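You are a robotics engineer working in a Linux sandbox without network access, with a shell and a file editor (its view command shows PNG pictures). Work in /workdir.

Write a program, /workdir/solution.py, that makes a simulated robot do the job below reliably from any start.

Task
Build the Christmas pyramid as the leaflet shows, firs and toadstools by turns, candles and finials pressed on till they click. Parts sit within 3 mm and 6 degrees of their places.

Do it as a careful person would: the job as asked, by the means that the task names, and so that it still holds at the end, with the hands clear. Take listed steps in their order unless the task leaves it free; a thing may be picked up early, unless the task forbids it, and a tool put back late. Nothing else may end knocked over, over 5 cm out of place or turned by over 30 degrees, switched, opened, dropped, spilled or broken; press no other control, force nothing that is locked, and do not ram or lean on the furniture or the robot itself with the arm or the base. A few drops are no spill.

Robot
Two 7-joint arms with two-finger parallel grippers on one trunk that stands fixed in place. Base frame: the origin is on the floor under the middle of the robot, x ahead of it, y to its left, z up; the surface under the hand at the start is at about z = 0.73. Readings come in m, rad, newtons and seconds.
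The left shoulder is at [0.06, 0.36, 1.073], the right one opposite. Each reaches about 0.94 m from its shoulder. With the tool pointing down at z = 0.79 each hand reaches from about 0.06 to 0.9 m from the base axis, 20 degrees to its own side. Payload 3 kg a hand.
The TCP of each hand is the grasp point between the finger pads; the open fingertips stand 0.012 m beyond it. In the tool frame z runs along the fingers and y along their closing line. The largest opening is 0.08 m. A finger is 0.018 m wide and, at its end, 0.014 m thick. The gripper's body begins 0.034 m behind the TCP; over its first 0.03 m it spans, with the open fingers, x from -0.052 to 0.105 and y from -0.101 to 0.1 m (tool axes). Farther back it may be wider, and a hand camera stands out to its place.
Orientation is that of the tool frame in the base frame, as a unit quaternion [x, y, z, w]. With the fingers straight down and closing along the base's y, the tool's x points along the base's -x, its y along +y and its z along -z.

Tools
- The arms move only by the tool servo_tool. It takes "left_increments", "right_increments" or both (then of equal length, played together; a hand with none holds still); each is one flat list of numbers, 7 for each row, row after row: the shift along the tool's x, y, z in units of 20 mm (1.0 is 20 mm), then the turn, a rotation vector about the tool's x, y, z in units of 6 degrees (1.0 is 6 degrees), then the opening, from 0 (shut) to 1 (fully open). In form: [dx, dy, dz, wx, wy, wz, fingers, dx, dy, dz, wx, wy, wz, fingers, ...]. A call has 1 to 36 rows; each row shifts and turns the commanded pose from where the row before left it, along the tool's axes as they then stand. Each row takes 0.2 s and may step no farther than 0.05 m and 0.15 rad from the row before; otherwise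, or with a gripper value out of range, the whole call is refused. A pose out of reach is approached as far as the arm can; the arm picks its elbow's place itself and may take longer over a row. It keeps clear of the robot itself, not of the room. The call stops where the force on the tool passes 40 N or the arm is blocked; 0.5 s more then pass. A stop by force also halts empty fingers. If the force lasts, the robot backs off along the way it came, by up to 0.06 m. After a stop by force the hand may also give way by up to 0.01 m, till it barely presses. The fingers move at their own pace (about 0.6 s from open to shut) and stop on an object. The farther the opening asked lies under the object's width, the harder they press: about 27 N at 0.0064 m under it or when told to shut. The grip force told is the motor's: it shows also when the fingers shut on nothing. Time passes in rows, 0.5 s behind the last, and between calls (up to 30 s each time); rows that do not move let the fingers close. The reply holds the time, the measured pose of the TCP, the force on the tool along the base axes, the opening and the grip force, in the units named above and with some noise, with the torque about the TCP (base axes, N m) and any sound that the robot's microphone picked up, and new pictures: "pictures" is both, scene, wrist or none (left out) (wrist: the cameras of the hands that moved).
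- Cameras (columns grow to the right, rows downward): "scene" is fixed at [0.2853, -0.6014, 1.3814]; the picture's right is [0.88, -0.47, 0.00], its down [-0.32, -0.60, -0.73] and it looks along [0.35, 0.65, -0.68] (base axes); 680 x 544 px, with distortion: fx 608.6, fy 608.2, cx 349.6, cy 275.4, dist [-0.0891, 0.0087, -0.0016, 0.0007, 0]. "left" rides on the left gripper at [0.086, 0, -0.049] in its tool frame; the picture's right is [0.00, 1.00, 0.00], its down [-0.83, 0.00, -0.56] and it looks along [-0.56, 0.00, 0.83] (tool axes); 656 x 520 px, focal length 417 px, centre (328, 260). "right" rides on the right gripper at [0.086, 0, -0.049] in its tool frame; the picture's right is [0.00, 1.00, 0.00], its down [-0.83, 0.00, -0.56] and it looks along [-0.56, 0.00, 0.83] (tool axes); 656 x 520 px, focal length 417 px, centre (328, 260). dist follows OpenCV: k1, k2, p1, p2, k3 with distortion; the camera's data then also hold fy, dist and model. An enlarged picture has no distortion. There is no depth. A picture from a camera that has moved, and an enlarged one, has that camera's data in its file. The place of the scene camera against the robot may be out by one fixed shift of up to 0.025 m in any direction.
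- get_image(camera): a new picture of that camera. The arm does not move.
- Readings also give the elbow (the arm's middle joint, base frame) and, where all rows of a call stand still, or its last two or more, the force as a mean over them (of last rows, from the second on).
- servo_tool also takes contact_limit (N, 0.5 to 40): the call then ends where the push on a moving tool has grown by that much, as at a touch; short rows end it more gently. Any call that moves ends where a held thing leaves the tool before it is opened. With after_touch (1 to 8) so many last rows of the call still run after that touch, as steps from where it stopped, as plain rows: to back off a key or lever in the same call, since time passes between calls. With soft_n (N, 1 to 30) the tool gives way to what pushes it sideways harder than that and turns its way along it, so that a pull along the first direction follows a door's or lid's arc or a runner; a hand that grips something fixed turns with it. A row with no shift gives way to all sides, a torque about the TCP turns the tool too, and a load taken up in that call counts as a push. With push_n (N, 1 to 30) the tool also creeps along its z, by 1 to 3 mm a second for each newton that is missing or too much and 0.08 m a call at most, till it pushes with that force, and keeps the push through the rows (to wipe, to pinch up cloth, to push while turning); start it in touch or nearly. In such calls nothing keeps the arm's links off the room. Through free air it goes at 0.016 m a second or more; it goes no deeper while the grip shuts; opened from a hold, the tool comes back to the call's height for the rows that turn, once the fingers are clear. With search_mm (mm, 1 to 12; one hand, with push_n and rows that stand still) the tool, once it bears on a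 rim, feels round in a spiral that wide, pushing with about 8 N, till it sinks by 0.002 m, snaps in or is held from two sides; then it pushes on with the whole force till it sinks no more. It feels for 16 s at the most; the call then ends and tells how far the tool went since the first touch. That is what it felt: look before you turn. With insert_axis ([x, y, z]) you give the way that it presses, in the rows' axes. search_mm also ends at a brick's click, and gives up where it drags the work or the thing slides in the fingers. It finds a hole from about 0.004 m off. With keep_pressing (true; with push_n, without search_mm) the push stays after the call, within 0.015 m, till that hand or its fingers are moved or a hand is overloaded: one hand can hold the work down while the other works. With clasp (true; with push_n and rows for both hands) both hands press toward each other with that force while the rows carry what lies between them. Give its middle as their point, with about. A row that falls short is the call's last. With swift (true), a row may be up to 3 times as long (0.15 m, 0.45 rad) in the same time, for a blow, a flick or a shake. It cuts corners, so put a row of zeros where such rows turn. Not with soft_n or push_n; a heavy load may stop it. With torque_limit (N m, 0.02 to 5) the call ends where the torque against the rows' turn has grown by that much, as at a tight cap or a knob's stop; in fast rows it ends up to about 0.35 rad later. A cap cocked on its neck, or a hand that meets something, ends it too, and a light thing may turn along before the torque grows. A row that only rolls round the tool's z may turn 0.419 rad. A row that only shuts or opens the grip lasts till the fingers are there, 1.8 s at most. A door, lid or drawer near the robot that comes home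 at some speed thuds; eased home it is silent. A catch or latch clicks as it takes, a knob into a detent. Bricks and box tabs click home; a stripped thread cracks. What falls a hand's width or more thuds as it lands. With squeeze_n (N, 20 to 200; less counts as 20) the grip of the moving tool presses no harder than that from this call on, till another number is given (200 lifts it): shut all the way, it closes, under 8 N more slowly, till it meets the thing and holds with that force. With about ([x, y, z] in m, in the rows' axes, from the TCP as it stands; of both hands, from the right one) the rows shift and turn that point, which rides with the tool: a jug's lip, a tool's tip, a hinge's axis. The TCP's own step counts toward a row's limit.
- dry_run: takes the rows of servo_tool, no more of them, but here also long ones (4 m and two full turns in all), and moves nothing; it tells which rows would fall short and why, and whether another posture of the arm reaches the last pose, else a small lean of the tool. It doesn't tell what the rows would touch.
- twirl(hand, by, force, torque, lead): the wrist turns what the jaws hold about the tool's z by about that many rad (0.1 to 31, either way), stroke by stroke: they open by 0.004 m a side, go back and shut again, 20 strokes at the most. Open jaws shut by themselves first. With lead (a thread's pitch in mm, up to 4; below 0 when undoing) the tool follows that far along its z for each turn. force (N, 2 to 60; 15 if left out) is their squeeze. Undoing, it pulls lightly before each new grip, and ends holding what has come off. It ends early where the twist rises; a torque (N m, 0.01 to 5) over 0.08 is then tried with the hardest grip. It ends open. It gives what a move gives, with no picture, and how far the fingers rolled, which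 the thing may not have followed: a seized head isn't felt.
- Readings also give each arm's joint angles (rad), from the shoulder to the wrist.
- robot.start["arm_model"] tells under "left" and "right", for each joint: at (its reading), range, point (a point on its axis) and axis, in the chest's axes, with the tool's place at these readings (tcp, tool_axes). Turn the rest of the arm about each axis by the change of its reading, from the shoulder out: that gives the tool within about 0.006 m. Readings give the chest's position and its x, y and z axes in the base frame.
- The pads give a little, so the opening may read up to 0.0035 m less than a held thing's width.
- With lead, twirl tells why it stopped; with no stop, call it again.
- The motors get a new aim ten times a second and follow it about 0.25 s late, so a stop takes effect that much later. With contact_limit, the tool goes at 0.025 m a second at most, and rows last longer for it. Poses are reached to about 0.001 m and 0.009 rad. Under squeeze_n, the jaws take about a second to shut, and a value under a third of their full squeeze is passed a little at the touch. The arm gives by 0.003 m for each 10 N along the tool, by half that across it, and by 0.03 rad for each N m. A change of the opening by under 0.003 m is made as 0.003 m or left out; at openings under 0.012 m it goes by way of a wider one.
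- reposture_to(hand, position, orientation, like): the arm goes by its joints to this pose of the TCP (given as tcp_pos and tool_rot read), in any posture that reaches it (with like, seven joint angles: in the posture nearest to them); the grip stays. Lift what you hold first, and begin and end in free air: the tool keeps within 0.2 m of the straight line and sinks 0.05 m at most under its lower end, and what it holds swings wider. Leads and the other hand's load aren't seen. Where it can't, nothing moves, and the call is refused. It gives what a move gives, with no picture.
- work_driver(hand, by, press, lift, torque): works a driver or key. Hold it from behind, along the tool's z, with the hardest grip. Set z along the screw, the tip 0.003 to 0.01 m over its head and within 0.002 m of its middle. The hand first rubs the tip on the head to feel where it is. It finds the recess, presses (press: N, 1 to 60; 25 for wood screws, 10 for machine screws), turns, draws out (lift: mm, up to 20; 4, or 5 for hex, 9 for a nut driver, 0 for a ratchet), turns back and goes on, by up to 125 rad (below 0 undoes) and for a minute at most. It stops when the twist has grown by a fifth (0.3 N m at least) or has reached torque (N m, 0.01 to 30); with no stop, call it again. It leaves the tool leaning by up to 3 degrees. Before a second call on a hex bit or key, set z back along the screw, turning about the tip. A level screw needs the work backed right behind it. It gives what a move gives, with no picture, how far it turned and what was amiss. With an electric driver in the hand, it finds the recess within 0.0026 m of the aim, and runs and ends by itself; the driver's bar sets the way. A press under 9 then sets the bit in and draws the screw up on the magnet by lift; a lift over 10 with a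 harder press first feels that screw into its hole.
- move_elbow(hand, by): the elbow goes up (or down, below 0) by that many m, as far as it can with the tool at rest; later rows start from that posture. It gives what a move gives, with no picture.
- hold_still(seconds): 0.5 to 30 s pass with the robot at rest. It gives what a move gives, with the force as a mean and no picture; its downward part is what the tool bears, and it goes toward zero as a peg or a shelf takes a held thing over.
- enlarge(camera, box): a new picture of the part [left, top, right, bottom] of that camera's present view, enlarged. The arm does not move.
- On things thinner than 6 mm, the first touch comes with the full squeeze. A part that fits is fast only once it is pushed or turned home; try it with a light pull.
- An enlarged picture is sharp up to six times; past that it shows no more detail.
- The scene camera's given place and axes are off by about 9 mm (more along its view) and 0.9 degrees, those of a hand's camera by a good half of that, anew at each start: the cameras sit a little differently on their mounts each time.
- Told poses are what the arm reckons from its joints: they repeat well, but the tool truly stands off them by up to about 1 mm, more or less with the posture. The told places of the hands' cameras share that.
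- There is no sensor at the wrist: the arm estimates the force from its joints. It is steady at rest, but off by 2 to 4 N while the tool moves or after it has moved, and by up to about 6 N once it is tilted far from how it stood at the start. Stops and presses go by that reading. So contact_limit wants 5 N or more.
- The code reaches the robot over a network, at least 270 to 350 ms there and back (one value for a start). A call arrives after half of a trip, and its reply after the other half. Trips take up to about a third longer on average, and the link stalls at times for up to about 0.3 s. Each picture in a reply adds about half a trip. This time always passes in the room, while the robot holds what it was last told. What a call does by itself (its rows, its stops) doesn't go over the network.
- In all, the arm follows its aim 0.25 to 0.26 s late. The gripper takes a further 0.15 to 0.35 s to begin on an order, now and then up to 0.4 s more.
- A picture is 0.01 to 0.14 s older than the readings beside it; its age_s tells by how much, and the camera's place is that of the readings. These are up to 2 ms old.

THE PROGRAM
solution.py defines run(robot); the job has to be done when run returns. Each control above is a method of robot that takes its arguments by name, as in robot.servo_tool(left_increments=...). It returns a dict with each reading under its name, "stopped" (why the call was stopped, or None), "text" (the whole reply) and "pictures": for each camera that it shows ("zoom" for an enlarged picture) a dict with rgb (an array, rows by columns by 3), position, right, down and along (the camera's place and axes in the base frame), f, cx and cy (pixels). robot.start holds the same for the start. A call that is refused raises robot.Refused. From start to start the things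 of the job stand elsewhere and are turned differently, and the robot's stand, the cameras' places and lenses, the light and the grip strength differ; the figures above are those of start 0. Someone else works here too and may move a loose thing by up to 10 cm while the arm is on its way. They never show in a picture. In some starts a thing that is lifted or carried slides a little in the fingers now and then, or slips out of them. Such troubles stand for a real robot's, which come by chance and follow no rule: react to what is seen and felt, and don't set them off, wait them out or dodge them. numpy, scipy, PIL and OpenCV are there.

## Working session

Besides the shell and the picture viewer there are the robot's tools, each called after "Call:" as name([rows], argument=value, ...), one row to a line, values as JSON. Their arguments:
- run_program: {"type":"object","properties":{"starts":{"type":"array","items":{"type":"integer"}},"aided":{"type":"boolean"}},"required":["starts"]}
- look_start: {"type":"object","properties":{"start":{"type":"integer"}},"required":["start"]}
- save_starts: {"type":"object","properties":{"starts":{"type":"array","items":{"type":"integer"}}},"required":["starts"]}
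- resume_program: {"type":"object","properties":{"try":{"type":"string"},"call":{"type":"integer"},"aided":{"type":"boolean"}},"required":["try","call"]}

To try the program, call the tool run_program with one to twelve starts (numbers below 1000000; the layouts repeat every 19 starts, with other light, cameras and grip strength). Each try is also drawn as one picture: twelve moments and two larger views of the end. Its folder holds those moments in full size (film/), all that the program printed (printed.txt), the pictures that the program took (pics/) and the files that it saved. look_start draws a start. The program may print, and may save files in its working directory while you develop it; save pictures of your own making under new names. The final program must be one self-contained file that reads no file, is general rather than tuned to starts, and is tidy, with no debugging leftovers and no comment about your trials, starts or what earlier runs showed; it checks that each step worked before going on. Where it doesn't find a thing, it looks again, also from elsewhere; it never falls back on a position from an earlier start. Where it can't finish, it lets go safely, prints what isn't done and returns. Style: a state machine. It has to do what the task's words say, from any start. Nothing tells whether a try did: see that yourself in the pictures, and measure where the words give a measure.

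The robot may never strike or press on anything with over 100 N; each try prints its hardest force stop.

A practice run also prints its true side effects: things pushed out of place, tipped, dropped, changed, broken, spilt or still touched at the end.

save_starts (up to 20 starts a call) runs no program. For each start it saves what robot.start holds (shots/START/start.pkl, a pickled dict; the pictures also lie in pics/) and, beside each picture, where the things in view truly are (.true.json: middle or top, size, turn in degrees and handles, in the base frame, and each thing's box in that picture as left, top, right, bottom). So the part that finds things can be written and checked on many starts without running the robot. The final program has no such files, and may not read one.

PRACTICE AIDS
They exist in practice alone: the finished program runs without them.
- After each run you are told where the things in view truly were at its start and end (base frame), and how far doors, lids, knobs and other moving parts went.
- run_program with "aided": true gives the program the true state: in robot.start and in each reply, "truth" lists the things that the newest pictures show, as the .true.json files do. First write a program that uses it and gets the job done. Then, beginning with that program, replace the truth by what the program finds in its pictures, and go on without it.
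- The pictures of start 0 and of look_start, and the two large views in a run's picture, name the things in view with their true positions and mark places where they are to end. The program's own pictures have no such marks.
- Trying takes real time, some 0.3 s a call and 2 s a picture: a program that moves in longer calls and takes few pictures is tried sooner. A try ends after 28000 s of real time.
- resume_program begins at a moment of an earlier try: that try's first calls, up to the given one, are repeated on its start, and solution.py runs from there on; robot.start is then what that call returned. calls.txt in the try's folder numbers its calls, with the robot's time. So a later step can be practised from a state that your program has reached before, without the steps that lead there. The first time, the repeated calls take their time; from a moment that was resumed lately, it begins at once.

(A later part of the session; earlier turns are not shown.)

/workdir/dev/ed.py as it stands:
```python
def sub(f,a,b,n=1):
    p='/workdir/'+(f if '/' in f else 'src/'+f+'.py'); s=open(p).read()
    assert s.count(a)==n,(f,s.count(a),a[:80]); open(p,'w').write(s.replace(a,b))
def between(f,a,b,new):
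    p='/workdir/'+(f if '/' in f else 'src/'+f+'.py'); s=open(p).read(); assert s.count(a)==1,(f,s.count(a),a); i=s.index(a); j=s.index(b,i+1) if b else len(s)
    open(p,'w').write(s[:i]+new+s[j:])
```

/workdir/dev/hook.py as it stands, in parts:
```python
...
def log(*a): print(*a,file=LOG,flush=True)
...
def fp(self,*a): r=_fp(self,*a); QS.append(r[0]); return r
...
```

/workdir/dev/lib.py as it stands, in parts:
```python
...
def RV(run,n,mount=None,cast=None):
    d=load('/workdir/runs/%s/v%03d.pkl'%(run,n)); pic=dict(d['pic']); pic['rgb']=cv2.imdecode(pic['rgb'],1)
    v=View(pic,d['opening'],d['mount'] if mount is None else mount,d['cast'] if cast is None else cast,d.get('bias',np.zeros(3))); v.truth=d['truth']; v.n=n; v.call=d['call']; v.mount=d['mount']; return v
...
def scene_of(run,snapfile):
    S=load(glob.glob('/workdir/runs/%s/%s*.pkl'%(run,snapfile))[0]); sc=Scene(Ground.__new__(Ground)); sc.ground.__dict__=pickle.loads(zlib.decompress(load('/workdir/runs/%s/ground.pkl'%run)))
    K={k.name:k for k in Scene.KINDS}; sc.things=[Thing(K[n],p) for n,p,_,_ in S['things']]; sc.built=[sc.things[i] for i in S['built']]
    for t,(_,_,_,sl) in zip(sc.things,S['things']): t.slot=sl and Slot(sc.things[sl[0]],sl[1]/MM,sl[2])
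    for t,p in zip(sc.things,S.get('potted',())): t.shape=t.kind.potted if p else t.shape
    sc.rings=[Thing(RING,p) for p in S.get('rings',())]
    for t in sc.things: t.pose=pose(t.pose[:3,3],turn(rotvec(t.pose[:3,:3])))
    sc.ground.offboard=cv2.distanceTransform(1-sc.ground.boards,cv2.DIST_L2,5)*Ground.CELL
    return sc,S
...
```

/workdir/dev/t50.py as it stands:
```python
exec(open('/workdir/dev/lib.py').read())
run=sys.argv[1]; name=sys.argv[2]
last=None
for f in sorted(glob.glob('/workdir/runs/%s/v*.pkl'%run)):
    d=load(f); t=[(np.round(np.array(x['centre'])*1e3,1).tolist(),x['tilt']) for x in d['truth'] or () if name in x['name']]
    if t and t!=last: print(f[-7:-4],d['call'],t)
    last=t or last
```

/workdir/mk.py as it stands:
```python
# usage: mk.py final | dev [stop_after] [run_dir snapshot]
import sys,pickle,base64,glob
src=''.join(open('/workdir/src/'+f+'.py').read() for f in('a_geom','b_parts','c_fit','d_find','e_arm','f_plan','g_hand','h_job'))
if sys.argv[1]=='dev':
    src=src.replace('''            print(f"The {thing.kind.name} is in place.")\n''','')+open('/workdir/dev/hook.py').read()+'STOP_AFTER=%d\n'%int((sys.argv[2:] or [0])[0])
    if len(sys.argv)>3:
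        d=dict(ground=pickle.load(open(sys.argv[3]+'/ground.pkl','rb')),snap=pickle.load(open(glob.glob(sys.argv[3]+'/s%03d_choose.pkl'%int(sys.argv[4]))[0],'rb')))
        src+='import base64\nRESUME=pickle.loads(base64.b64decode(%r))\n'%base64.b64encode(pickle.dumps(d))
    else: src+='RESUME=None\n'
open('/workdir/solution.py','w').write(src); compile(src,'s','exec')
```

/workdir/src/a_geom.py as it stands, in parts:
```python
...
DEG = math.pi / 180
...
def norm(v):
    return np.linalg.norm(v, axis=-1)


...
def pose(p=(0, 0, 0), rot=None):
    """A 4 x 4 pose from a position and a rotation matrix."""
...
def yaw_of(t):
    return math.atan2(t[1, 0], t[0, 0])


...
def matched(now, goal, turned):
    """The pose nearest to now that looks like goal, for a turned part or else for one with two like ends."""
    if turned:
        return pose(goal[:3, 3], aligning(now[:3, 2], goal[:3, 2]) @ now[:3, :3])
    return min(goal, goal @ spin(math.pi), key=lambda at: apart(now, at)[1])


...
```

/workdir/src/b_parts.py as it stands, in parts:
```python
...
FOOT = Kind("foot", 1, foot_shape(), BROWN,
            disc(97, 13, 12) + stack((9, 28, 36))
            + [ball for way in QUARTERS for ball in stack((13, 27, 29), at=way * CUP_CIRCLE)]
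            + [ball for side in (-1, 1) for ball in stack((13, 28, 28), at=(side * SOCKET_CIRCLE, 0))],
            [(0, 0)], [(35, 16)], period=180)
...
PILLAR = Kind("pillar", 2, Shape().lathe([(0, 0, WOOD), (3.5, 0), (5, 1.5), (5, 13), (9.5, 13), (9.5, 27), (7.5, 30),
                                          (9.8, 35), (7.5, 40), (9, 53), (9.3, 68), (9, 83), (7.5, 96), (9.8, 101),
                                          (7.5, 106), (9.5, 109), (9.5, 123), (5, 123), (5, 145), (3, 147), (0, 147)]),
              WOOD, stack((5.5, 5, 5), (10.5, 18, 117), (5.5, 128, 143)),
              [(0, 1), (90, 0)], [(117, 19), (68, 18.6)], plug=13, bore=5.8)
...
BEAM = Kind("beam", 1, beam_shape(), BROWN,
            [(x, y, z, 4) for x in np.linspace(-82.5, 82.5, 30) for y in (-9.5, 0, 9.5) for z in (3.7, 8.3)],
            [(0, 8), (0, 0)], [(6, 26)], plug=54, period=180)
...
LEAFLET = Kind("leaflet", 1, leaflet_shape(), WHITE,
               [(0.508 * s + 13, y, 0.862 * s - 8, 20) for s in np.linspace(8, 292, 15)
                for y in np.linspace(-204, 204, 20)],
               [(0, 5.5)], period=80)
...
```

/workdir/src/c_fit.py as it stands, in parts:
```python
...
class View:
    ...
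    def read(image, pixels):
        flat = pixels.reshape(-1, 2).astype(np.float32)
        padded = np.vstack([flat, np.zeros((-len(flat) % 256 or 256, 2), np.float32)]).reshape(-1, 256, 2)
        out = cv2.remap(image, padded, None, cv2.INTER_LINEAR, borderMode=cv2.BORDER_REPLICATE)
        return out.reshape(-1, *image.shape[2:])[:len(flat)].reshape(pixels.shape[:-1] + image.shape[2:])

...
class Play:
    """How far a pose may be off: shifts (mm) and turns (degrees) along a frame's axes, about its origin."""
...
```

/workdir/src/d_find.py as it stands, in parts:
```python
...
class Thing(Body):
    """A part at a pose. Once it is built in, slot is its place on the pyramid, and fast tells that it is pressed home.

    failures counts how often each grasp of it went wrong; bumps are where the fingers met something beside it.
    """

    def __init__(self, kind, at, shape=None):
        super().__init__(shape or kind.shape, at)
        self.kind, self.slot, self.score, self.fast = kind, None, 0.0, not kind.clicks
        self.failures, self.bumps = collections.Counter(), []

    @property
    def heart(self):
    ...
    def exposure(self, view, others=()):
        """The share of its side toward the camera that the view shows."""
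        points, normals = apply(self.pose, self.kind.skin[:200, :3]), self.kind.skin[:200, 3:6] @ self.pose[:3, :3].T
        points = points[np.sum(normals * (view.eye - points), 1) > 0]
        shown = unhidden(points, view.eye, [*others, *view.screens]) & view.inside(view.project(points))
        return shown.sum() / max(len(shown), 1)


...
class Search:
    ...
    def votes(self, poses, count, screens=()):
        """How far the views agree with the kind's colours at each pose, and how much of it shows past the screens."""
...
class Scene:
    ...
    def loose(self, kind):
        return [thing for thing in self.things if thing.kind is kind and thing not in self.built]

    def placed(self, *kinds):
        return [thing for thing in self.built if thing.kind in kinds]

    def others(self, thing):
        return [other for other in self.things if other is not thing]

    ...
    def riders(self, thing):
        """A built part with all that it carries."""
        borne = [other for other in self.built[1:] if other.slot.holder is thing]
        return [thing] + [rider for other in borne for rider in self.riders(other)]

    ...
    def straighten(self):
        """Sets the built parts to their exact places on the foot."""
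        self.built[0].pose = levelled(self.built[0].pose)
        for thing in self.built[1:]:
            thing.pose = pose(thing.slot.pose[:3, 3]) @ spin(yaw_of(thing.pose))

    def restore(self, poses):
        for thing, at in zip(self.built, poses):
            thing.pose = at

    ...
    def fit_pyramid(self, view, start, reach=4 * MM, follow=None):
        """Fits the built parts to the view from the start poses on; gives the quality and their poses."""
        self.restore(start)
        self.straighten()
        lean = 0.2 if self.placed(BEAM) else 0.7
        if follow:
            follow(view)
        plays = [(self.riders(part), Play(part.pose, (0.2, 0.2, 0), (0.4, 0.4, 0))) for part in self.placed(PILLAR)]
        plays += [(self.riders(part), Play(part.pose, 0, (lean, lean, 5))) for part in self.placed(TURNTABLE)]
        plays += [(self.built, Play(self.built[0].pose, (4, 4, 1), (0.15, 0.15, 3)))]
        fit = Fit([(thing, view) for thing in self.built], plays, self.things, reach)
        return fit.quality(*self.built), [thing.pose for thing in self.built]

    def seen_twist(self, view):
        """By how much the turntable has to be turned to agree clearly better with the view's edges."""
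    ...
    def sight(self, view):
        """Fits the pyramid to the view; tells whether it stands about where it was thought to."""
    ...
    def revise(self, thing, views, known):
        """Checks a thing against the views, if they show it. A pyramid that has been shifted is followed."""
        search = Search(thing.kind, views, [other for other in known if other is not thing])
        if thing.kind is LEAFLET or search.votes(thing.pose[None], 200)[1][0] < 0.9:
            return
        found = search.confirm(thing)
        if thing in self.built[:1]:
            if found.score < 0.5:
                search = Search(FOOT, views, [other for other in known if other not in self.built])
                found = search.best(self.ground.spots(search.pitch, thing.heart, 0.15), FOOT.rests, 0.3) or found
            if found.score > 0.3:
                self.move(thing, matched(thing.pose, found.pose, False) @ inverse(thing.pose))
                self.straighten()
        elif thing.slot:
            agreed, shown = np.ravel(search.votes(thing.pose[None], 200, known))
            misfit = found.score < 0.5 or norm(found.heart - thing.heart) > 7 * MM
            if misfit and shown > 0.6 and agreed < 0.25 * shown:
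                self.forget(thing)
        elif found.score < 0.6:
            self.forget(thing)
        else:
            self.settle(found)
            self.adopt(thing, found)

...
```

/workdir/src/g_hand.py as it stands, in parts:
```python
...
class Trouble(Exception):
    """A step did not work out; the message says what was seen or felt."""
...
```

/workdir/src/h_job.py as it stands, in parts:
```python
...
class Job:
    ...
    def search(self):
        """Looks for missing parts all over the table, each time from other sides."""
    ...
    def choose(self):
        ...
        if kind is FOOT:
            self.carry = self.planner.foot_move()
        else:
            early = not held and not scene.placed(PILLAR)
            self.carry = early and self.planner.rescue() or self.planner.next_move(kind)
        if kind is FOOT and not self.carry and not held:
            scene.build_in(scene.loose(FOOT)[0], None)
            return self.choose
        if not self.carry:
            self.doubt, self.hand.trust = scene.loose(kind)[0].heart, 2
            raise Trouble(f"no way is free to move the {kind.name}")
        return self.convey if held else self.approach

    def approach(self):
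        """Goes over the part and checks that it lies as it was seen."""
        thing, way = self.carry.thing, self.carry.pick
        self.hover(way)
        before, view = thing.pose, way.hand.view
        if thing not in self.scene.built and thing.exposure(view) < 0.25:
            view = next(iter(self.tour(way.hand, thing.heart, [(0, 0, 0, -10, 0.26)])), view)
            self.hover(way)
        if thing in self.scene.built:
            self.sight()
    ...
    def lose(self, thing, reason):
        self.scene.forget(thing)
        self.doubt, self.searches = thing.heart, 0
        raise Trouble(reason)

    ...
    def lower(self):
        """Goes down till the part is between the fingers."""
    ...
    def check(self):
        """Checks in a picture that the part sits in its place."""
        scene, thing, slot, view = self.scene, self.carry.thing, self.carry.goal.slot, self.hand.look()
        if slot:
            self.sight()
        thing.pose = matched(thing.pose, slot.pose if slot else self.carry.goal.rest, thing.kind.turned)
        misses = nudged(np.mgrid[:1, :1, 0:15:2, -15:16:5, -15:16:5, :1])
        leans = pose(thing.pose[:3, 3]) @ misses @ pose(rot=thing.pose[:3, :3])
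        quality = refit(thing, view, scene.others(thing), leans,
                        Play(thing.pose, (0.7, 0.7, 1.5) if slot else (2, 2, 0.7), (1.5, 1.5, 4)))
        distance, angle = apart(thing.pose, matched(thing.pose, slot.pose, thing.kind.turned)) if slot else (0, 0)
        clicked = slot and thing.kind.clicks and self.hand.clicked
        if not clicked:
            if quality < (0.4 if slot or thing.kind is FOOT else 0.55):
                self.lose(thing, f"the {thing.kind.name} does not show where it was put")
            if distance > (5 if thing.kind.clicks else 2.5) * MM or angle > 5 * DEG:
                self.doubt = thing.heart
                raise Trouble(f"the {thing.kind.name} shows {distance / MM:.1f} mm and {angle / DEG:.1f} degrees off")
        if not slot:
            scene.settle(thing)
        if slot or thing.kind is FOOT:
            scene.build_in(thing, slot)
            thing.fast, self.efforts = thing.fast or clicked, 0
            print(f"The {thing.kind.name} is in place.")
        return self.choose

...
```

View /workdir/view/a.png

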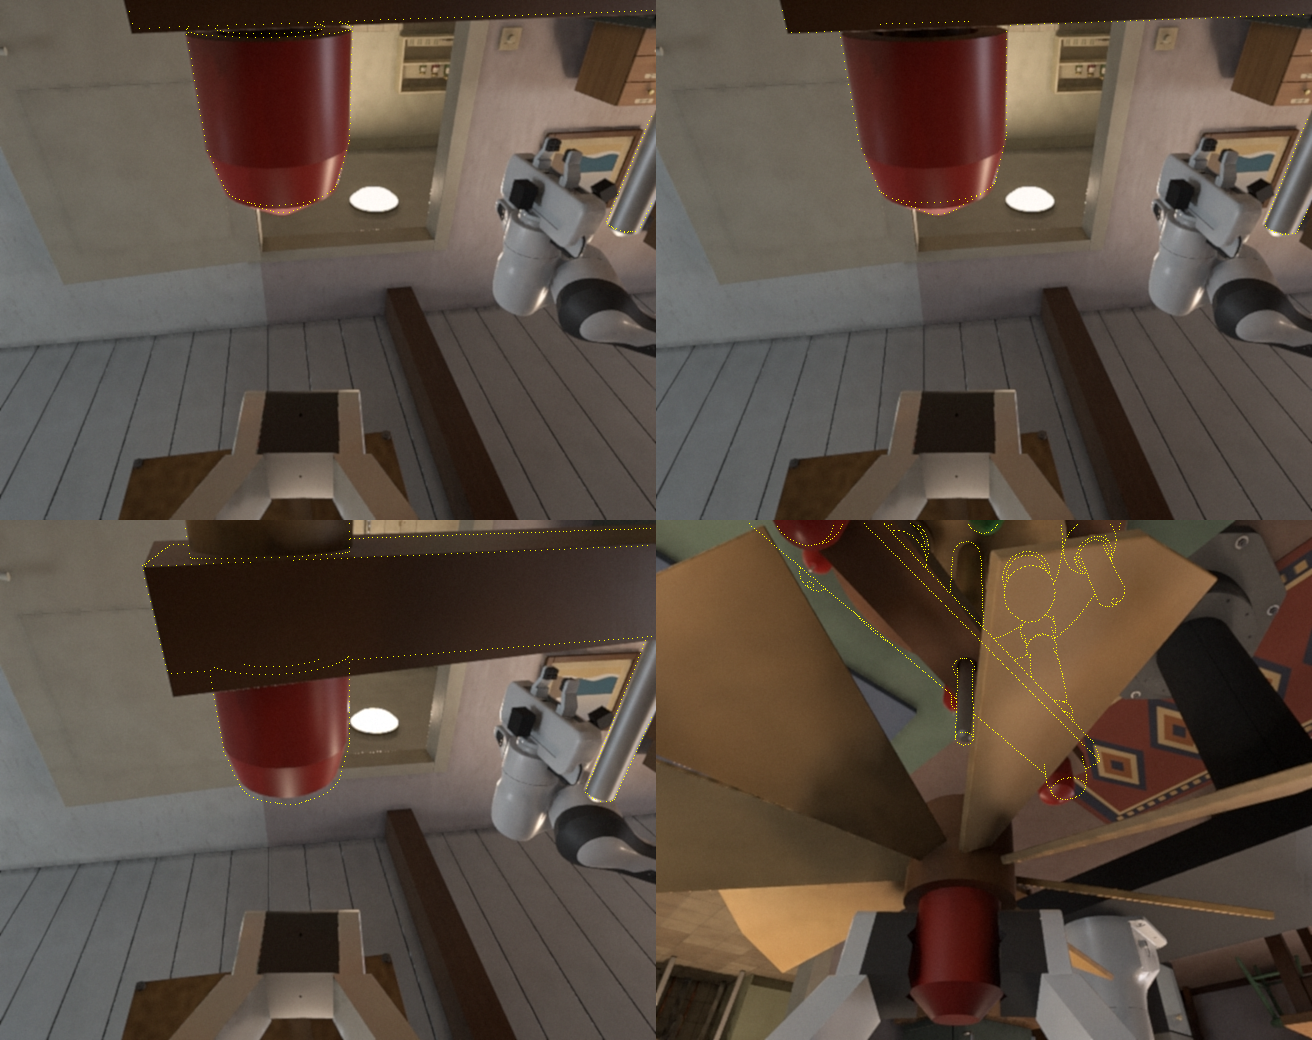

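```bash
cd /workdir && export OMP_NUM_THREADS=1 OPENBLAS_NUM_THREADS=1 && cat > /tmp/e.py <<'EOF'
exec(open('dev/ed.py').read())
sub('d_find','''        """Fits the built parts to the view from the start poses on; gives the quality and their poses."""
        self.restore(start)
        self.straighten()
        lean = 0.2 if self.placed(BEAM) else 0.7
        if follow:
            follow(view)
        plays = [(self.riders(part), Play(part.pose, (0.2, 0.2, 0), (0.4, 0.4, 0))) for part in self.placed(PILLAR)]
''','''        """Fits the built parts to the view from the start poses on; gives the quality and their poses.

        Only a view that shows the foot tells how the pyramid is turned.
        """
        self.restore(start)
        self.straighten()
        foot, lean = self.built[0], 0.2 if self.placed(BEAM) else 0.7
        yaw = 3 if foot.exposure(view, self.others(foot)) > 0.1 else 0.1
        if follow:
            follow(view)
        plays = [([part], Play(part.pose, (0.2, 0.2, 2), (2, 2, 0))) for part in self.built if not part.fast]
        plays += [(self.riders(part), Play(part.pose, (0.2, 0.2, 0), (0.4, 0.4, 0))) for part in self.placed(PILLAR)]
''')
sub('d_find','''        plays += [(self.built, Play(self.built[0].pose, (4, 4, 1), (0.15, 0.15, 3)))]''',
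'''        plays += [(self.built, Play(foot.pose, (4, 4, 1), (0.15, 0.15, yaw)))]''')
sub('d_find','''        if thing.kind is LEAFLET or search.votes(thing.pose[None], 200)[1][0] < 0.9:
            return
''','''        if thing.kind is LEAFLET or thing.kind.clicks and thing.fast or search.votes(thing.pose[None], 200)[1][0] < 0.9:
            return
''')
sub('d_find','''    failures counts how often each grasp of it went wrong; bumps are where the fingers met something beside it.
''','''    failures counts how often each grasp of it went wrong, and refusals how often no grasp was free. bumps are where
    the fingers met something beside it.
''')
sub('d_find','''        self.failures, self.bumps = collections.Counter(), []''','''        self.failures, self.refusals, self.bumps = collections.Counter(), 0, []''')
sub('h_job','''        if not self.carry:
            self.doubt, self.hand.trust = scene.loose(kind)[0].heart, 2
            raise Trouble(f"no way is free to move the {kind.name}")
        return self.convey if held else self.approach
''','''        if not self.carry:
            self.refuse(min(scene.loose(kind), key=lambda thing: thing.refusals))
        return self.convey if held else self.approach

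    def refuse(self, thing):
        """Has a part that cannot be moved looked at again. If that is no help, it may not be there at all."""
        reason = f"no way is free to move the {thing.kind.name}"
        thing.refusals += 1
        if thing.refusals > 2 and not self.hand.load:
            self.scene.ghosts.append(thing.heart)
            self.lose(thing, reason)
        self.doubt, self.hand.trust = thing.heart, 2
        raise Trouble(reason)
''')
sub('h_job','''        thing.pose = matched(thing.pose, slot.pose if slot else self.carry.goal.rest, thing.kind.turned)
''','''        thing.pose = expected = matched(thing.pose, slot.pose if slot else self.carry.goal.rest, thing.kind.turned)
''')
sub('h_job','''            if quality < (0.4 if slot or thing.kind is FOOT else 0.55):
                self.lose(thing, f"the {thing.kind.name} does not show where it was put")
''','''            if not slot and quality < (0.4 if thing.kind is FOOT else 0.55):
                self.lose(thing, f"the {thing.kind.name} does not show where it was put")
            if quality < 0.4:
                thing.pose = expected
                self.doubt, self.searches = thing.heart, 0
                raise Trouble(f"the {thing.kind.name} does not show in its place")
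''')
EOF
python3 /tmp/e.py; awk 'length>120{print FILENAME":"FNR": "length" "$0}' src/*.py
sed -i "s/    sc.rings=\[Thing(RING,p) for p in S.get('rings',())\]/&\n    for t,f in zip(sc.things,S.get('fast',())): t.fast=f/" dev/lib.py
cat > dev/t76.py <<'EOF'
# sight regression over logged aim/approach states: yaw and position error against the truth
exec(open('/workdir/dev/lib.py').read())
import re,os
res=collections.defaultdict(list)
for f in sorted(glob.glob('/workdir/runs/02[4-6]_*/log.txt')):
    run=f.split('/')[-2]; kind=state=None; first=False
    for l in open(f):
        if l.startswith('  plan'): kind=l.split()[1]
        m=re.match(r'([A-Z_]+) t=\d+ call (\d+)',l)
        if m: state,call,first=m.group(1).lower(),int(m.group(2)),True
        m=re.match(r'    sight v(\d+) (\w+) q ([\d.]+)',l)
        if m and first and kind in('finial','vane','beam') and state in('aim','approach'):
            first=False
            sc,S=scene_of(run,'s%03d_%s'%(call,state)); j,mo,c,g,ld,w_,jw=S['hands'][S['hand']]; v=RV(run,int(m.group(1)))
            if ld is not None: sc.things[ld].pose=v.tool@g
            QS=[]; fp=sc.fit_pyramid
            def f2(*a):
                x=fp(*a); QS.append(x[0]); return x
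            sc.fit_pyramid=f2; ft=sc.built[0]; y0=yaw_of(ft.pose); p0=ft.pose[:3,3].copy(); ex=ft.exposure(v,sc.others(ft)); sc.sight(v)
            row=(float(m.group(3)),max(QS),ex,(yaw_of(ft.pose)-y0)/DEG,norm(ft.pose[:3,3]-p0)*1e3); res[kind,state].append(row)
            if row[1]<row[0]-0.04 or row[1]<0.75 or abs(row[3])>0.8: print(run,kind,state,m.group(1),'q old %.2f new %.2f exposure %.2f dyaw %.1f moved %.1f'%row)
np.set_printoptions(precision=2)
for k,v in res.items(): print(k,len(v),np.percentile(np.abs(v),(0,50,100),axis=0).T.ravel())
EOF
python3 dev/t76.py
```

```text
025_start219 vane aim 98 q old 0.90 new 0.86 exposure 0.06 dyaw -0.0 moved 2.6
026_start320 beam aim 77 q old 0.90 new 0.86 exposure 0.31 dyaw -0.0 moved 1.2
026_start320 vane aim 92 q old 0.45 new 0.45 exposure 0.00 dyaw 0.0 moved 0.0
('beam', 'aim') 19 [0.81 0.88 0.92 0.81 0.88 0.92 0.27 0.31 0.42 0.01 0.08 0.41 0.42 1.21 2.8 ]
('finial', 'aim') 35 [0.85 0.93 0.98 0.85 0.92 0.97 0.   0.01 0.51 0.   0.08 0.25 0.43 1.85 4.11]
('finial', 'approach') 6 [0.71 0.88 0.9  0.87 0.88 0.96 0.   0.16 0.41 0.01 0.1  0.3  1.01 1.64 3.2 ]
('vane', 'aim') 18 [0.45 0.89 0.96 0.45 0.88 0.95 0.   0.12 0.38 0.   0.05 0.48 0.   1.62 2.95]
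```

```bash
cd /workdir && python3 mk.py dev 0 runs/026_start320 258 && ls -la solution.py
```

```text
-rw-r--r-- 1 agent agent 1606283 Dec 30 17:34 solution.py
```

Call:
resume_program(try="runs/026_start320", call=258, aided=true)

```text
start 320: the program ran to its end; ended at 725 s after 31 calls; force stops 0; side effects: none; picture: runs/027_start320/film.png
truly, at the start (base frame, m): pyramid foot middle [0.811, 0.041, 0.752], turned -95.0 degrees; pyramid turntable middle [0.843, 0.312, 0.829], turned 61.0 degrees; little fir middle [0.784, 0.459, 0.758], turned 108.0 degrees; toadstool middle [0.716, 0.274, 0.761], turned -86.0 degrees; little fir middle [0.685, 0.398, 0.768], turned 30.0 degrees; toadstool middle [0.763, 0.196, 0.761], turned 162.0 degrees; cross beam middle [0.667, 0.268, 0.754], turned -90.0 degrees; turned pillar middle [0.719, -0.121, 0.814], turned -93.0 degrees; turned pillar middle [0.654, -0.118, 0.814], turned -93.0 degrees; vane wheel middle [0.807, -0.235, 0.774], turned -93.0 degrees; red finial middle [0.6, -0.169, 0.739], turned 116.0 degrees; red finial middle [0.633, -0.297, 0.749], turned -91.0 degrees; pyramid candle middle [0.697, -0.175, 0.775], turned -93.0 degrees; pyramid candle middle [0.695, -0.219, 0.775], turned -93.0 degrees; pyramid candle middle [0.693, -0.263, 0.775], turned -93.0 degrees; pyramid candle middle [0.691, -0.307, 0.775], turned -93.0 degrees
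truly, at the end (base frame, m): pyramid foot middle [0.69, 0.032, 0.752], turned 170.0 degrees; pyramid turntable middle [0.69, 0.032, 0.843], turned -104.0 degrees; little fir middle [0.708, 0.002, 0.81], turned -57.0 degrees; toadstool middle [0.661, 0.014, 0.803], turned -56.0 degrees; little fir middle [0.673, 0.061, 0.81], turned 103.0 degrees; toadstool middle [0.72, 0.049, 0.803], turned 102.0 degrees; cross beam middle [0.69, 0.032, 0.884], turned 170.0 degrees; turned pillar middle [0.761, 0.019, 0.829], turned -108.0 degrees; turned pillar middle [0.619, 0.044, 0.829], turned -93.0 degrees; vane wheel middle [0.69, 0.032, 0.94], turned 150.0 degrees; red finial middle [0.761, 0.019, 0.902], turned 163.0 degrees; red finial middle [0.619, 0.044, 0.902], turned -151.0 degrees; pyramid candle middle [0.647, 0.094, 0.791], turned -122.0 degrees; pyramid candle middle [0.753, 0.075, 0.791], turned -138.0 degrees; pyramid candle middle [0.733, -0.031, 0.791], turned -20.0 degrees; pyramid candle middle [0.627, -0.012, 0.791], turned -63.0 degrees
aim: the pyramid does not show as expected
The pyramid is built.
sim 725 real 83 cpu 20 calls 31 views 13
```

```bash
cd /workdir && python3 mk.py final && cp solution.py dev/final_v2.py && python3 mk.py dev 0
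```

```text
(no output)
```

Call:
run_program(starts=[308,309,310,311,312,313], aided=true)

```text
start 308: the program ran to its end; ended at 797 s after 338 calls; force stops 0; side effects: none; picture: runs/028_start308/film.png
truly, at the start (base frame, m): pyramid foot middle [0.8, 0.151, 0.752], turned 13.0 degrees; pyramid turntable middle [0.867, 0.369, 0.829], turned -166.0 degrees; little fir middle [0.83, 0.56, 0.758], turned -6.0 degrees; toadstool middle [0.739, 0.394, 0.761], turned 71.0 degrees; little fir middle [0.749, 0.448, 0.768], turned 144.0 degrees; toadstool middle [0.761, 0.327, 0.761], turned -90.0 degrees; cross beam middle [0.695, 0.401, 0.754], turned -90.0 degrees; turned pillar middle [0.76, -0.015, 0.814], turned -90.0 degrees; turned pillar middle [0.695, -0.015, 0.814], turned -90.0 degrees; vane wheel middle [0.853, -0.125, 0.774], turned -90.0 degrees; red finial middle [0.703, -0.112, 0.749], turned 33.0 degrees; red finial middle [0.694, -0.199, 0.749], turned 99.0 degrees; pyramid candle middle [0.741, -0.07, 0.775], turned -90.0 degrees; pyramid candle middle [0.741, -0.114, 0.775], turned -90.0 degrees; pyramid candle middle [0.741, -0.158, 0.775], turned -90.0 degrees; pyramid candle middle [0.741, -0.202, 0.775], turned -90.0 degrees
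truly, at the end (base frame, m): pyramid foot middle [0.74, 0.141, 0.752], turned -9.0 degrees; pyramid turntable middle [0.74, 0.14, 0.843], turned -107.0 degrees; little fir middle [0.709, 0.124, 0.81], turned 23.0 degrees; toadstool middle [0.724, 0.172, 0.803], turned 56.0 degrees; little fir middle [0.771, 0.156, 0.81], turned 143.0 degrees; toadstool middle [0.756, 0.11, 0.803], turned 14.0 degrees; cross beam middle [0.74, 0.14, 0.884], turned -9.0 degrees; turned pillar middle [0.669, 0.152, 0.829], turned -90.0 degrees; turned pillar middle [0.811, 0.129, 0.829], turned -60.0 degrees; vane wheel middle [0.853, -0.125, 0.774], turned -90.0 degrees; red finial middle [0.718, -0.15, 0.749], turned -74.0 degrees; red finial middle [0.67, 0.152, 0.902], turned 157.0 degrees; pyramid candle middle [0.696, 0.203, 0.791], turned -104.0 degrees; pyramid candle middle [0.802, 0.185, 0.791], turned -164.0 degrees; pyramid candle middle [0.784, 0.078, 0.791], turned -103.0 degrees; pyramid candle middle [0.678, 0.096, 0.791], turned -61.0 degrees
approach: the finial lies 43 mm and 17 degrees off
choose: no way is free to move the finial
choose: no way is free to move the finial
choose: no way is free to move the finial
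choose: no way is free to move the finial
choose: no way is free to move the finial
choose: no way is free to move the finial
choose: no way is free to move the finial
choose: no way is free to move the finial
choose: no way is free to move the finial
choose: no way is free to move the finial
choose: no way is free to move the finial
choose: no way is free to move the finial
choose: no way is free to move the finial
choose: no way is free to move the finial
choose: no way is free to move the finial
choose: no way is free to move the finial
choose: no way is free to move the finial
Not done: 1 finial, 1 vane wheel
sim 797 real 1031 cpu 192 calls 338 views 134

start 309: the program ran to its end; ended at 680 s after 273 calls; force stops 0; side effects: none; picture: runs/028_start309/film.png
truly, at the start (base frame, m): pyramid foot middle [0.755, 0.106, 0.752], turned 12.0 degrees; pyramid turntable middle [0.858, 0.346, 0.829], turned -89.0 degrees; little fir middle [0.72, 0.526, 0.758], turned 111.0 degrees; toadstool middle [0.75, 0.365, 0.761], turned 70.0 degrees; little fir middle [0.834, 0.478, 0.768], turned 2.0 degrees; toadstool middle [0.759, 0.289, 0.761], turned -89.0 degrees; cross beam middle [0.692, 0.362, 0.754], turned -89.0 degrees; turned pillar middle [0.71, -0.065, 0.814], turned -90.0 degrees; turned pillar middle [0.645, -0.065, 0.814], turned -90.0 degrees; vane wheel middle [0.803, -0.175, 0.774], turned -90.0 degrees; red finial middle [0.572, -0.072, 0.739], turned -75.0 degrees; red finial middle [0.648, -0.301, 0.739], turned -109.0 degrees; pyramid candle middle [0.691, -0.12, 0.775], turned -90.0 degrees; pyramid candle middle [0.691, -0.164, 0.775], turned -90.0 degrees; pyramid candle middle [0.691, -0.208, 0.775], turned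 -90.0 degrees; pyramid candle middle [0.691, -0.252, 0.775], turned -90.0 degrees
truly, at the end (base frame, m): pyramid foot middle [0.693, 0.09, 0.752], turned -10.0 degrees; pyramid turntable middle [0.693, 0.09, 0.843], turned 154.0 degrees; little fir middle [0.704, 0.057, 0.81], turned -33.0 degrees; toadstool middle [0.725, 0.102, 0.804], turned -109.0 degrees; little fir middle [0.681, 0.123, 0.81], turned -86.0 degrees; toadstool middle [0.659, 0.079, 0.803], turned -120.0 degrees; cross beam middle [0.693, 0.09, 0.884], turned 170.0 degrees; turned pillar middle [0.622, 0.103, 0.829], turned -121.0 degrees; turned pillar middle [0.764, 0.077, 0.829], turned -60.0 degrees; vane wheel middle [0.693, 0.091, 0.94], turned -75.0 degrees; red finial middle [0.622, 0.103, 0.902], turned -39.0 degrees; red finial middle [0.764, 0.077, 0.902], turned 32.0 degrees; pyramid candle middle [0.649, 0.153, 0.791], turned -137.0 degrees; pyramid candle middle [0.755, 0.134, 0.791], turned -151.0 degrees; pyramid candle middle [0.736, 0.027, 0.791], turned -20.0 degrees; pyramid candle middle [0.63, 0.046, 0.791], turned -62.0 degrees
grip: the fingers shut to 0 mm on the toadstool
approach: the toadstool is not where it was
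The pyramid is built.
sim 680 real 923 cpu 163 calls 273 views 97

start 310: the program ran to its end; ended at 697 s after 279 calls; force stops 0; side effects: none; picture: runs/028_start310/film.png
truly, at the start (base frame, m): pyramid foot middle [0.759, 0.187, 0.752], turned -87.0 degrees; pyramid turntable middle [0.824, 0.396, 0.829], turned 84.0 degrees; little fir middle [0.706, 0.609, 0.758], turned 11.0 degrees; toadstool middle [0.737, 0.436, 0.761], turned -91.0 degrees; little fir middle [0.737, 0.486, 0.768], turned -91.0 degrees; toadstool middle [0.736, 0.386, 0.761], turned -91.0 degrees; cross beam middle [0.672, 0.462, 0.754], turned -91.0 degrees; turned pillar middle [0.71, 0.035, 0.814], turned -90.0 degrees; turned pillar middle [0.645, 0.035, 0.814], turned -90.0 degrees; vane wheel middle [0.803, -0.075, 0.774], turned -90.0 degrees; red finial middle [0.628, -0.007, 0.749], turned -39.0 degrees; red finial middle [0.641, -0.19, 0.739], turned 96.0 degrees; pyramid candle middle [0.691, -0.02, 0.775], turned -90.0 degrees; pyramid candle middle [0.691, -0.064, 0.775], turned -90.0 degrees; pyramid candle middle [0.691, -0.108, 0.775], turned -90.0 degrees; pyramid candle middle [0.691, -0.152, 0.775], turned -90.0 degrees
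truly, at the end (base frame, m): pyramid foot middle [0.69, 0.191, 0.752], turned 170.0 degrees; pyramid turntable middle [0.69, 0.191, 0.843], turned 67.0 degrees; little fir middle [0.658, 0.178, 0.81], turned 101.0 degrees; toadstool middle [0.677, 0.223, 0.804], turned -31.0 degrees; little fir middle [0.723, 0.204, 0.81], turned -137.0 degrees; toadstool middle [0.703, 0.159, 0.803], turned -16.0 degrees; cross beam middle [0.691, 0.191, 0.884], turned -10.0 degrees; turned pillar middle [0.761, 0.178, 0.829], turned -60.0 degrees; turned pillar middle [0.62, 0.203, 0.829], turned -60.0 degrees; vane wheel middle [0.69, 0.191, 0.94], turned -94.0 degrees; red finial middle [0.62, 0.203, 0.902], turned 174.0 degrees; pyramid candle middle [0.646, 0.253, 0.791], turned -10.0 degrees; pyramid candle middle [0.753, 0.235, 0.791], turned -72.0 degrees; pyramid candle middle [0.734, 0.128, 0.791], turned -16.0 degrees; pyramid candle middle [0.628, 0.147, 0.791], turned -60.0 degrees
approach: the foot lies 86 mm and 10 degrees off
approach: the finial lies 5 mm and 1 degrees off
The pyramid is built.
sim 697 real 956 cpu 171 calls 279 views 100

start 311: the program ran to its end; ended at 700 s after 273 calls; force stops 1, the hardest at 40 N; side effects: none; picture: runs/028_start311/film.png
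truly, at the start (base frame, m): pyramid foot middle [0.753, 0.056, 0.752], turned -86.0 degrees; pyramid turntable middle [0.808, 0.313, 0.829], turned 78.0 degrees; little fir middle [0.708, 0.435, 0.758], turned 130.0 degrees; toadstool middle [0.69, 0.23, 0.761], turned -61.0 degrees; little fir middle [0.67, 0.335, 0.768], turned -90.0 degrees; toadstool middle [0.832, 0.173, 0.743], turned -132.0 degrees; cross beam middle [0.572, 0.197, 0.746], turned 82.0 degrees; turned pillar middle [0.665, -0.116, 0.814], turned -87.0 degrees; turned pillar middle [0.6, -0.119, 0.814], turned -87.0 degrees; vane wheel middle [0.763, -0.222, 0.774], turned -87.0 degrees; red finial middle [0.534, -0.236, 0.739], turned -40.0 degrees; red finial middle [0.61, -0.356, 0.739], turned -119.0 degrees; pyramid candle middle [0.649, -0.172, 0.775], turned -87.0 degrees; pyramid candle middle [0.651, -0.216, 0.775], turned -87.0 degrees; pyramid candle middle [0.653, -0.26, 0.775], turned -87.0 degrees; pyramid candle middle [0.655, -0.304, 0.775], turned -87.0 degrees
truly, at the end (base frame, m): pyramid foot middle [0.679, 0.03, 0.752], turned -10.0 degrees; pyramid turntable middle [0.679, 0.03, 0.843], turned 168.0 degrees; little fir middle [0.708, 0.049, 0.81], turned 130.0 degrees; toadstool middle [0.697, 0.001, 0.803], turned 163.0 degrees; little fir middle [0.65, 0.011, 0.81], turned 74.0 degrees; toadstool middle [0.66, 0.059, 0.804], turned -72.0 degrees; cross beam middle [0.679, 0.03, 0.884], turned 169.0 degrees; turned pillar middle [0.75, 0.017, 0.828], turned -88.0 degrees; turned pillar middle [0.608, 0.043, 0.828], turned -103.0 degrees; vane wheel middle [0.679, 0.03, 0.94], turned -57.0 degrees; red finial middle [0.608, 0.043, 0.902], turned -5.0 degrees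; pyramid candle middle [0.635, 0.093, 0.791], turned -59.0 degrees; pyramid candle middle [0.742, 0.074, 0.791], turned -148.0 degrees; pyramid candle middle [0.616, -0.013, 0.791], turned -73.0 degrees; pyramid candle middle [0.722, -0.033, 0.791], turned -28.0 degrees
approach: the beam lies 7 mm and 7 degrees off
The pyramid is built.
sim 700 real 949 cpu 166 calls 273 views 99

start 312: the program ran to its end; ended at 681 s after 264 calls; force stops 0; side effects: none; picture: runs/028_start312/film.png
truly, at the start (base frame, m): pyramid foot middle [0.797, 0.14, 0.752], turned -96.0 degrees; pyramid turntable middle [0.843, 0.341, 0.829], turned -56.0 degrees; little fir middle [0.655, 0.551, 0.758], turned -164.0 degrees; toadstool middle [0.72, 0.385, 0.761], turned -90.0 degrees; little fir middle [0.72, 0.435, 0.768], turned -90.0 degrees; toadstool middle [0.684, 0.27, 0.743], turned -175.0 degrees; cross beam middle [0.655, 0.41, 0.754], turned -90.0 degrees; turned pillar middle [0.71, -0.015, 0.814], turned -90.0 degrees; turned pillar middle [0.645, -0.015, 0.814], turned -90.0 degrees; vane wheel middle [0.803, -0.125, 0.774], turned -90.0 degrees; red finial middle [0.627, -0.102, 0.749], turned 175.0 degrees; red finial middle [0.642, -0.18, 0.751], turned -90.0 degrees; pyramid candle middle [0.691, -0.07, 0.775], turned -90.0 degrees; pyramid candle middle [0.691, -0.114, 0.775], turned -90.0 degrees; pyramid candle middle [0.691, -0.158, 0.775], turned -90.0 degrees; pyramid candle middle [0.691, -0.202, 0.775], turned -90.0 degrees
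truly, at the end (base frame, m): pyramid foot middle [0.689, 0.13, 0.752], turned -9.0 degrees; pyramid turntable middle [0.688, 0.13, 0.843], turned -42.0 degrees; little fir middle [0.723, 0.132, 0.81], turned 136.0 degrees; toadstool middle [0.69, 0.096, 0.804], turned 90.0 degrees; little fir middle [0.654, 0.129, 0.81], turned -31.0 degrees; toadstool middle [0.687, 0.165, 0.803], turned 161.0 degrees; cross beam middle [0.689, 0.13, 0.884], turned -9.0 degrees; turned pillar middle [0.76, 0.119, 0.829], turned 0.0 degrees; turned pillar middle [0.617, 0.142, 0.829], turned -75.0 degrees; vane wheel middle [0.688, 0.131, 0.94], turned -60.0 degrees; red finial middle [0.76, 0.119, 0.902], turned 50.0 degrees; red finial middle [0.617, 0.142, 0.902], turned 20.0 degrees; pyramid candle middle [0.644, 0.192, 0.791], turned -90.0 degrees; pyramid candle middle [0.75, 0.175, 0.791], turned -119.0 degrees; pyramid candle middle [0.734, 0.069, 0.791], turned -16.0 degrees; pyramid candle middle [0.627, 0.085, 0.791], turned -60.0 degrees
The pyramid is built.
sim 680 real 918 cpu 157 calls 264 views 93

start 313: the program ran to its end; ended at 649 s after 256 calls; force stops 0; side effects: none; picture: runs/028_start313/film.png
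truly, at the start (base frame, m): pyramid foot middle [0.717, 0.103, 0.752], turned -88.0 degrees; pyramid turntable middle [0.767, 0.374, 0.829], turned -90.0 degrees; little fir middle [0.648, 0.501, 0.758], turned -122.0 degrees; toadstool middle [0.67, 0.335, 0.761], turned -90.0 degrees; little fir middle [0.67, 0.385, 0.768], turned -90.0 degrees; toadstool middle [0.619, 0.197, 0.743], turned 11.0 degrees; cross beam middle [0.605, 0.36, 0.754], turned -90.0 degrees; turned pillar middle [0.659, -0.056, 0.814], turned -87.0 degrees; turned pillar middle [0.594, -0.06, 0.814], turned -87.0 degrees; vane wheel middle [0.759, -0.161, 0.774], turned -87.0 degrees; red finial middle [0.599, -0.16, 0.749], turned 119.0 degrees; red finial middle [0.58, -0.335, 0.739], turned -120.0 degrees; pyramid candle middle [0.643, -0.112, 0.775], turned -87.0 degrees; pyramid candle middle [0.646, -0.156, 0.775], turned -87.0 degrees; pyramid candle middle [0.649, -0.2, 0.775], turned -87.0 degrees; pyramid candle middle [0.651, -0.244, 0.775], turned -87.0 degrees
truly, at the end (base frame, m): pyramid foot middle [0.729, 0.09, 0.752], turned -9.0 degrees; pyramid turntable middle [0.729, 0.09, 0.843], turned -34.0 degrees; little fir middle [0.763, 0.097, 0.81], turned -152.0 degrees; toadstool middle [0.735, 0.055, 0.803], turned 119.0 degrees; little fir middle [0.695, 0.083, 0.81], turned 28.0 degrees; toadstool middle [0.722, 0.124, 0.804], turned 42.0 degrees; cross beam middle [0.729, 0.09, 0.884], turned 171.0 degrees; turned pillar middle [0.658, 0.102, 0.828], turned -86.0 degrees; turned pillar middle [0.8, 0.078, 0.828], turned -87.0 degrees; vane wheel middle [0.729, 0.09, 0.94], turned -56.0 degrees; red finial middle [0.658, 0.102, 0.902], turned 81.0 degrees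; red finial middle [0.8, 0.078, 0.902], turned -80.0 degrees; pyramid candle middle [0.685, 0.152, 0.791], turned -115.0 degrees; pyramid candle middle [0.791, 0.134, 0.791], turned -115.0 degrees; pyramid candle middle [0.773, 0.028, 0.791], turned -101.0 degrees; pyramid candle middle [0.667, 0.045, 0.791], turned -69.0 degrees
The pyramid is built.
sim 649 real 884 cpu 145 calls 256 views 90
```

```bash
cd /workdir && export OMP_NUM_THREADS=1 OPENBLAS_NUM_THREADS=1 && python3 dev/t50.py 028_start308 "red finial" | tail -12; n=$(grep -n "TROUBLE the finial lies 43" runs/028_start308/log.txt | cut -d: -f1); sed -n "$((n-12)),$((n+60))p" runs/028_start308/log.txt | grep -v "swing\|height\|lim None" | cut -c1-200 | grep -v "confirm \(foot\|turnt\|fir\|toad\|pillar\|beam\|vane\)"; grep -n "plan finial" runs/028_start308/log.txt
```

```text
003 3 [([703.0, -112.0, 749.0], 90), ([694.0, -199.0, 749.0], 90)]
049 109 [([702.0, -110.0, 749.0], 90), ([693.0, -199.0, 749.0], 90)]
077 208 [([718.0, -150.0, 749.0], 90), ([693.0, -199.0, 749.0], 90)]
082 224 [([718.0, -150.0, 749.0], 90), ([666.0, 147.0, 954.0], 1)]
083 225 [([718.0, -150.0, 749.0], 90), ([669.0, 152.0, 918.0], 1)]
084 231 [([718.0, -150.0, 749.0], 90), ([669.0, 152.0, 903.0], 0)]
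086 238 [([718.0, -150.0, 749.0], 90), ([670.0, 152.0, 902.0], 0)]
CHECK t=513 call 205 view 76
    sight v76 True q 0.88 [ 0.1 -0.1  0.2] err [ 0.2 -0.6  0.9] tilt 0/0 z0 0 tt lean [ 0.9 -0.3] yaw 73
    refit v76 q 0.96 [-0.7 -0.1  0.3] [ 0.2  0.2 -0.4] err [0.5 0.6 0.6] tilt 0/0 z0 148
   beam err [0.5 0.6 0.6] tilt 0/0 z0 148
   off slot [ 0.4 -0.4 -0.3]
CHOOSE t=513 call 205 view 76
  plan finial right cost 3.1 twist 0 slot tilts 1/90 up at [-8.5  0.  13.5] open 31
APPROACH t=513 call 205 view 76
    confirm finial v[77] score 0.00 moved [-1.4 -1.2 -0.7] 
  TROUBLE the finial lies 43 mm and 17 degrees off
RECOVER t=524 call 208 view 77
CHOOSE t=524 call 208 view 77
REVIEW t=524 call 208 view 77
    confirm finial v[78, 79, 80] score 0.90 moved [-2.1  0.7 -0.5] 
    confirm finial v[78, 79, 80] score 0.88 moved [1.8 1.5 1.1] 
    forgot [] missing []
CHOOSE t=537 call 215 view 80
  plan finial right cost 3.0 twist 0 slot tilts 1/90 up at [-8.5  0.  13.5] open 31
APPROACH t=537 call 215 view 80
    confirm finial v[81] score 0.92 moved [-0.2 -2.7 -0.2] 
   finial err [-0.2 -2.1 -0.6] tilt 91/90 z0 8
LOWER t=545 call 218 view 81
   #219 servo r rows 12 lim 8 -> z 26.9 F [-0.6, 0.1, -0.3] open 31.3  
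GRIP t=548 call 219 view 81
LIFT t=550 call 220 view 81
CONVEY t=552 call 221 view 81
AIM t=558 call 223 view 81
    refit v82 q 0.85 [ 0.5 -0.  -1.1] [ 0.   2.1 -0.1] err [ 0.3 -0.2 -0.9] tilt 2/1 z0 212
    sight v82 True q 0.92 [ 3.1  4.1 -0.4] err [ 0.5 -0.9 -0.4] tilt 0/0 z0 0 tt lean [-0.6 -0.3] yaw -43
    lag [-0.4 -0.1 -0.2] off [-2.5 -4.9 52.1]
   #225 servo r rows 9 lim 8 -> z 187.9 F [2.2, 4.1, -3.5] open 18.1  
    refit v83 q 0.90 [-0.1 -0.   0. ] [ 0.  -0.1  0.1] err [ 0.3 -0.5 -0.9] tilt 0/1 z0 176
    sight v83 True q 0.85 [ 0.1 -0.2  0. ] err [ 0.6 -1.1 -0.3] tilt 0/0 z0 0 tt lean [-0.9 -0.2] yaw -46
    lag [-0.  -0.1 -0.1] off [ 0.5 -0.3 16.3]
INSERT t=562 call 225 view 83
   #226 servo r rows 9 lim 8 -> z 172.6 F [2.7, 2.9, 1.9] open 18.1  
PRESS t=566 call 226 view 83
   #227 servo r rows 6 lim 30.1 -> z 170.7 F [2.8, 2.6, 11.2] open 17.8  
   #228 servo r rows 8 lim 20.8 -> z 168.6 F [-0.4, 2.7, 26.9] open 17.8  
RELEASE t=570 call 228 view 83
CHECK t=576 call 231 view 84
    sight v84 True q 0.78 [-0.  -0.1 -0.3] err [ 0.6 -1.2 -0.7] tilt 0/0 z0 0 tt lean [ 2.9 -0.8] yaw -23
    refit v84 q 0.82 [ 0.8 -0.3  1.7] [ 0.1 -2.   0.2] err [ 0.8 -0.1 -1.8] tilt 2/0 z0 161
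   finial err [ 0.8 -0.1 -1.8] tilt 2/0 z0 161
   off slot [0.1 0.5 0.5]
592:  plan finial right cost 3.1 twist 0 slot tilts 1/90 up at [-8.5  0.  13.5] open 31
612:  plan finial right cost 3.0 twist 0 slot tilts 1/90 up at [-8.5  0.  13.5] open 31
661:  plan finial left cost 0.2 twist 0 slot tilts 2/2 up at [ 0.  0. 35.] open 0
```

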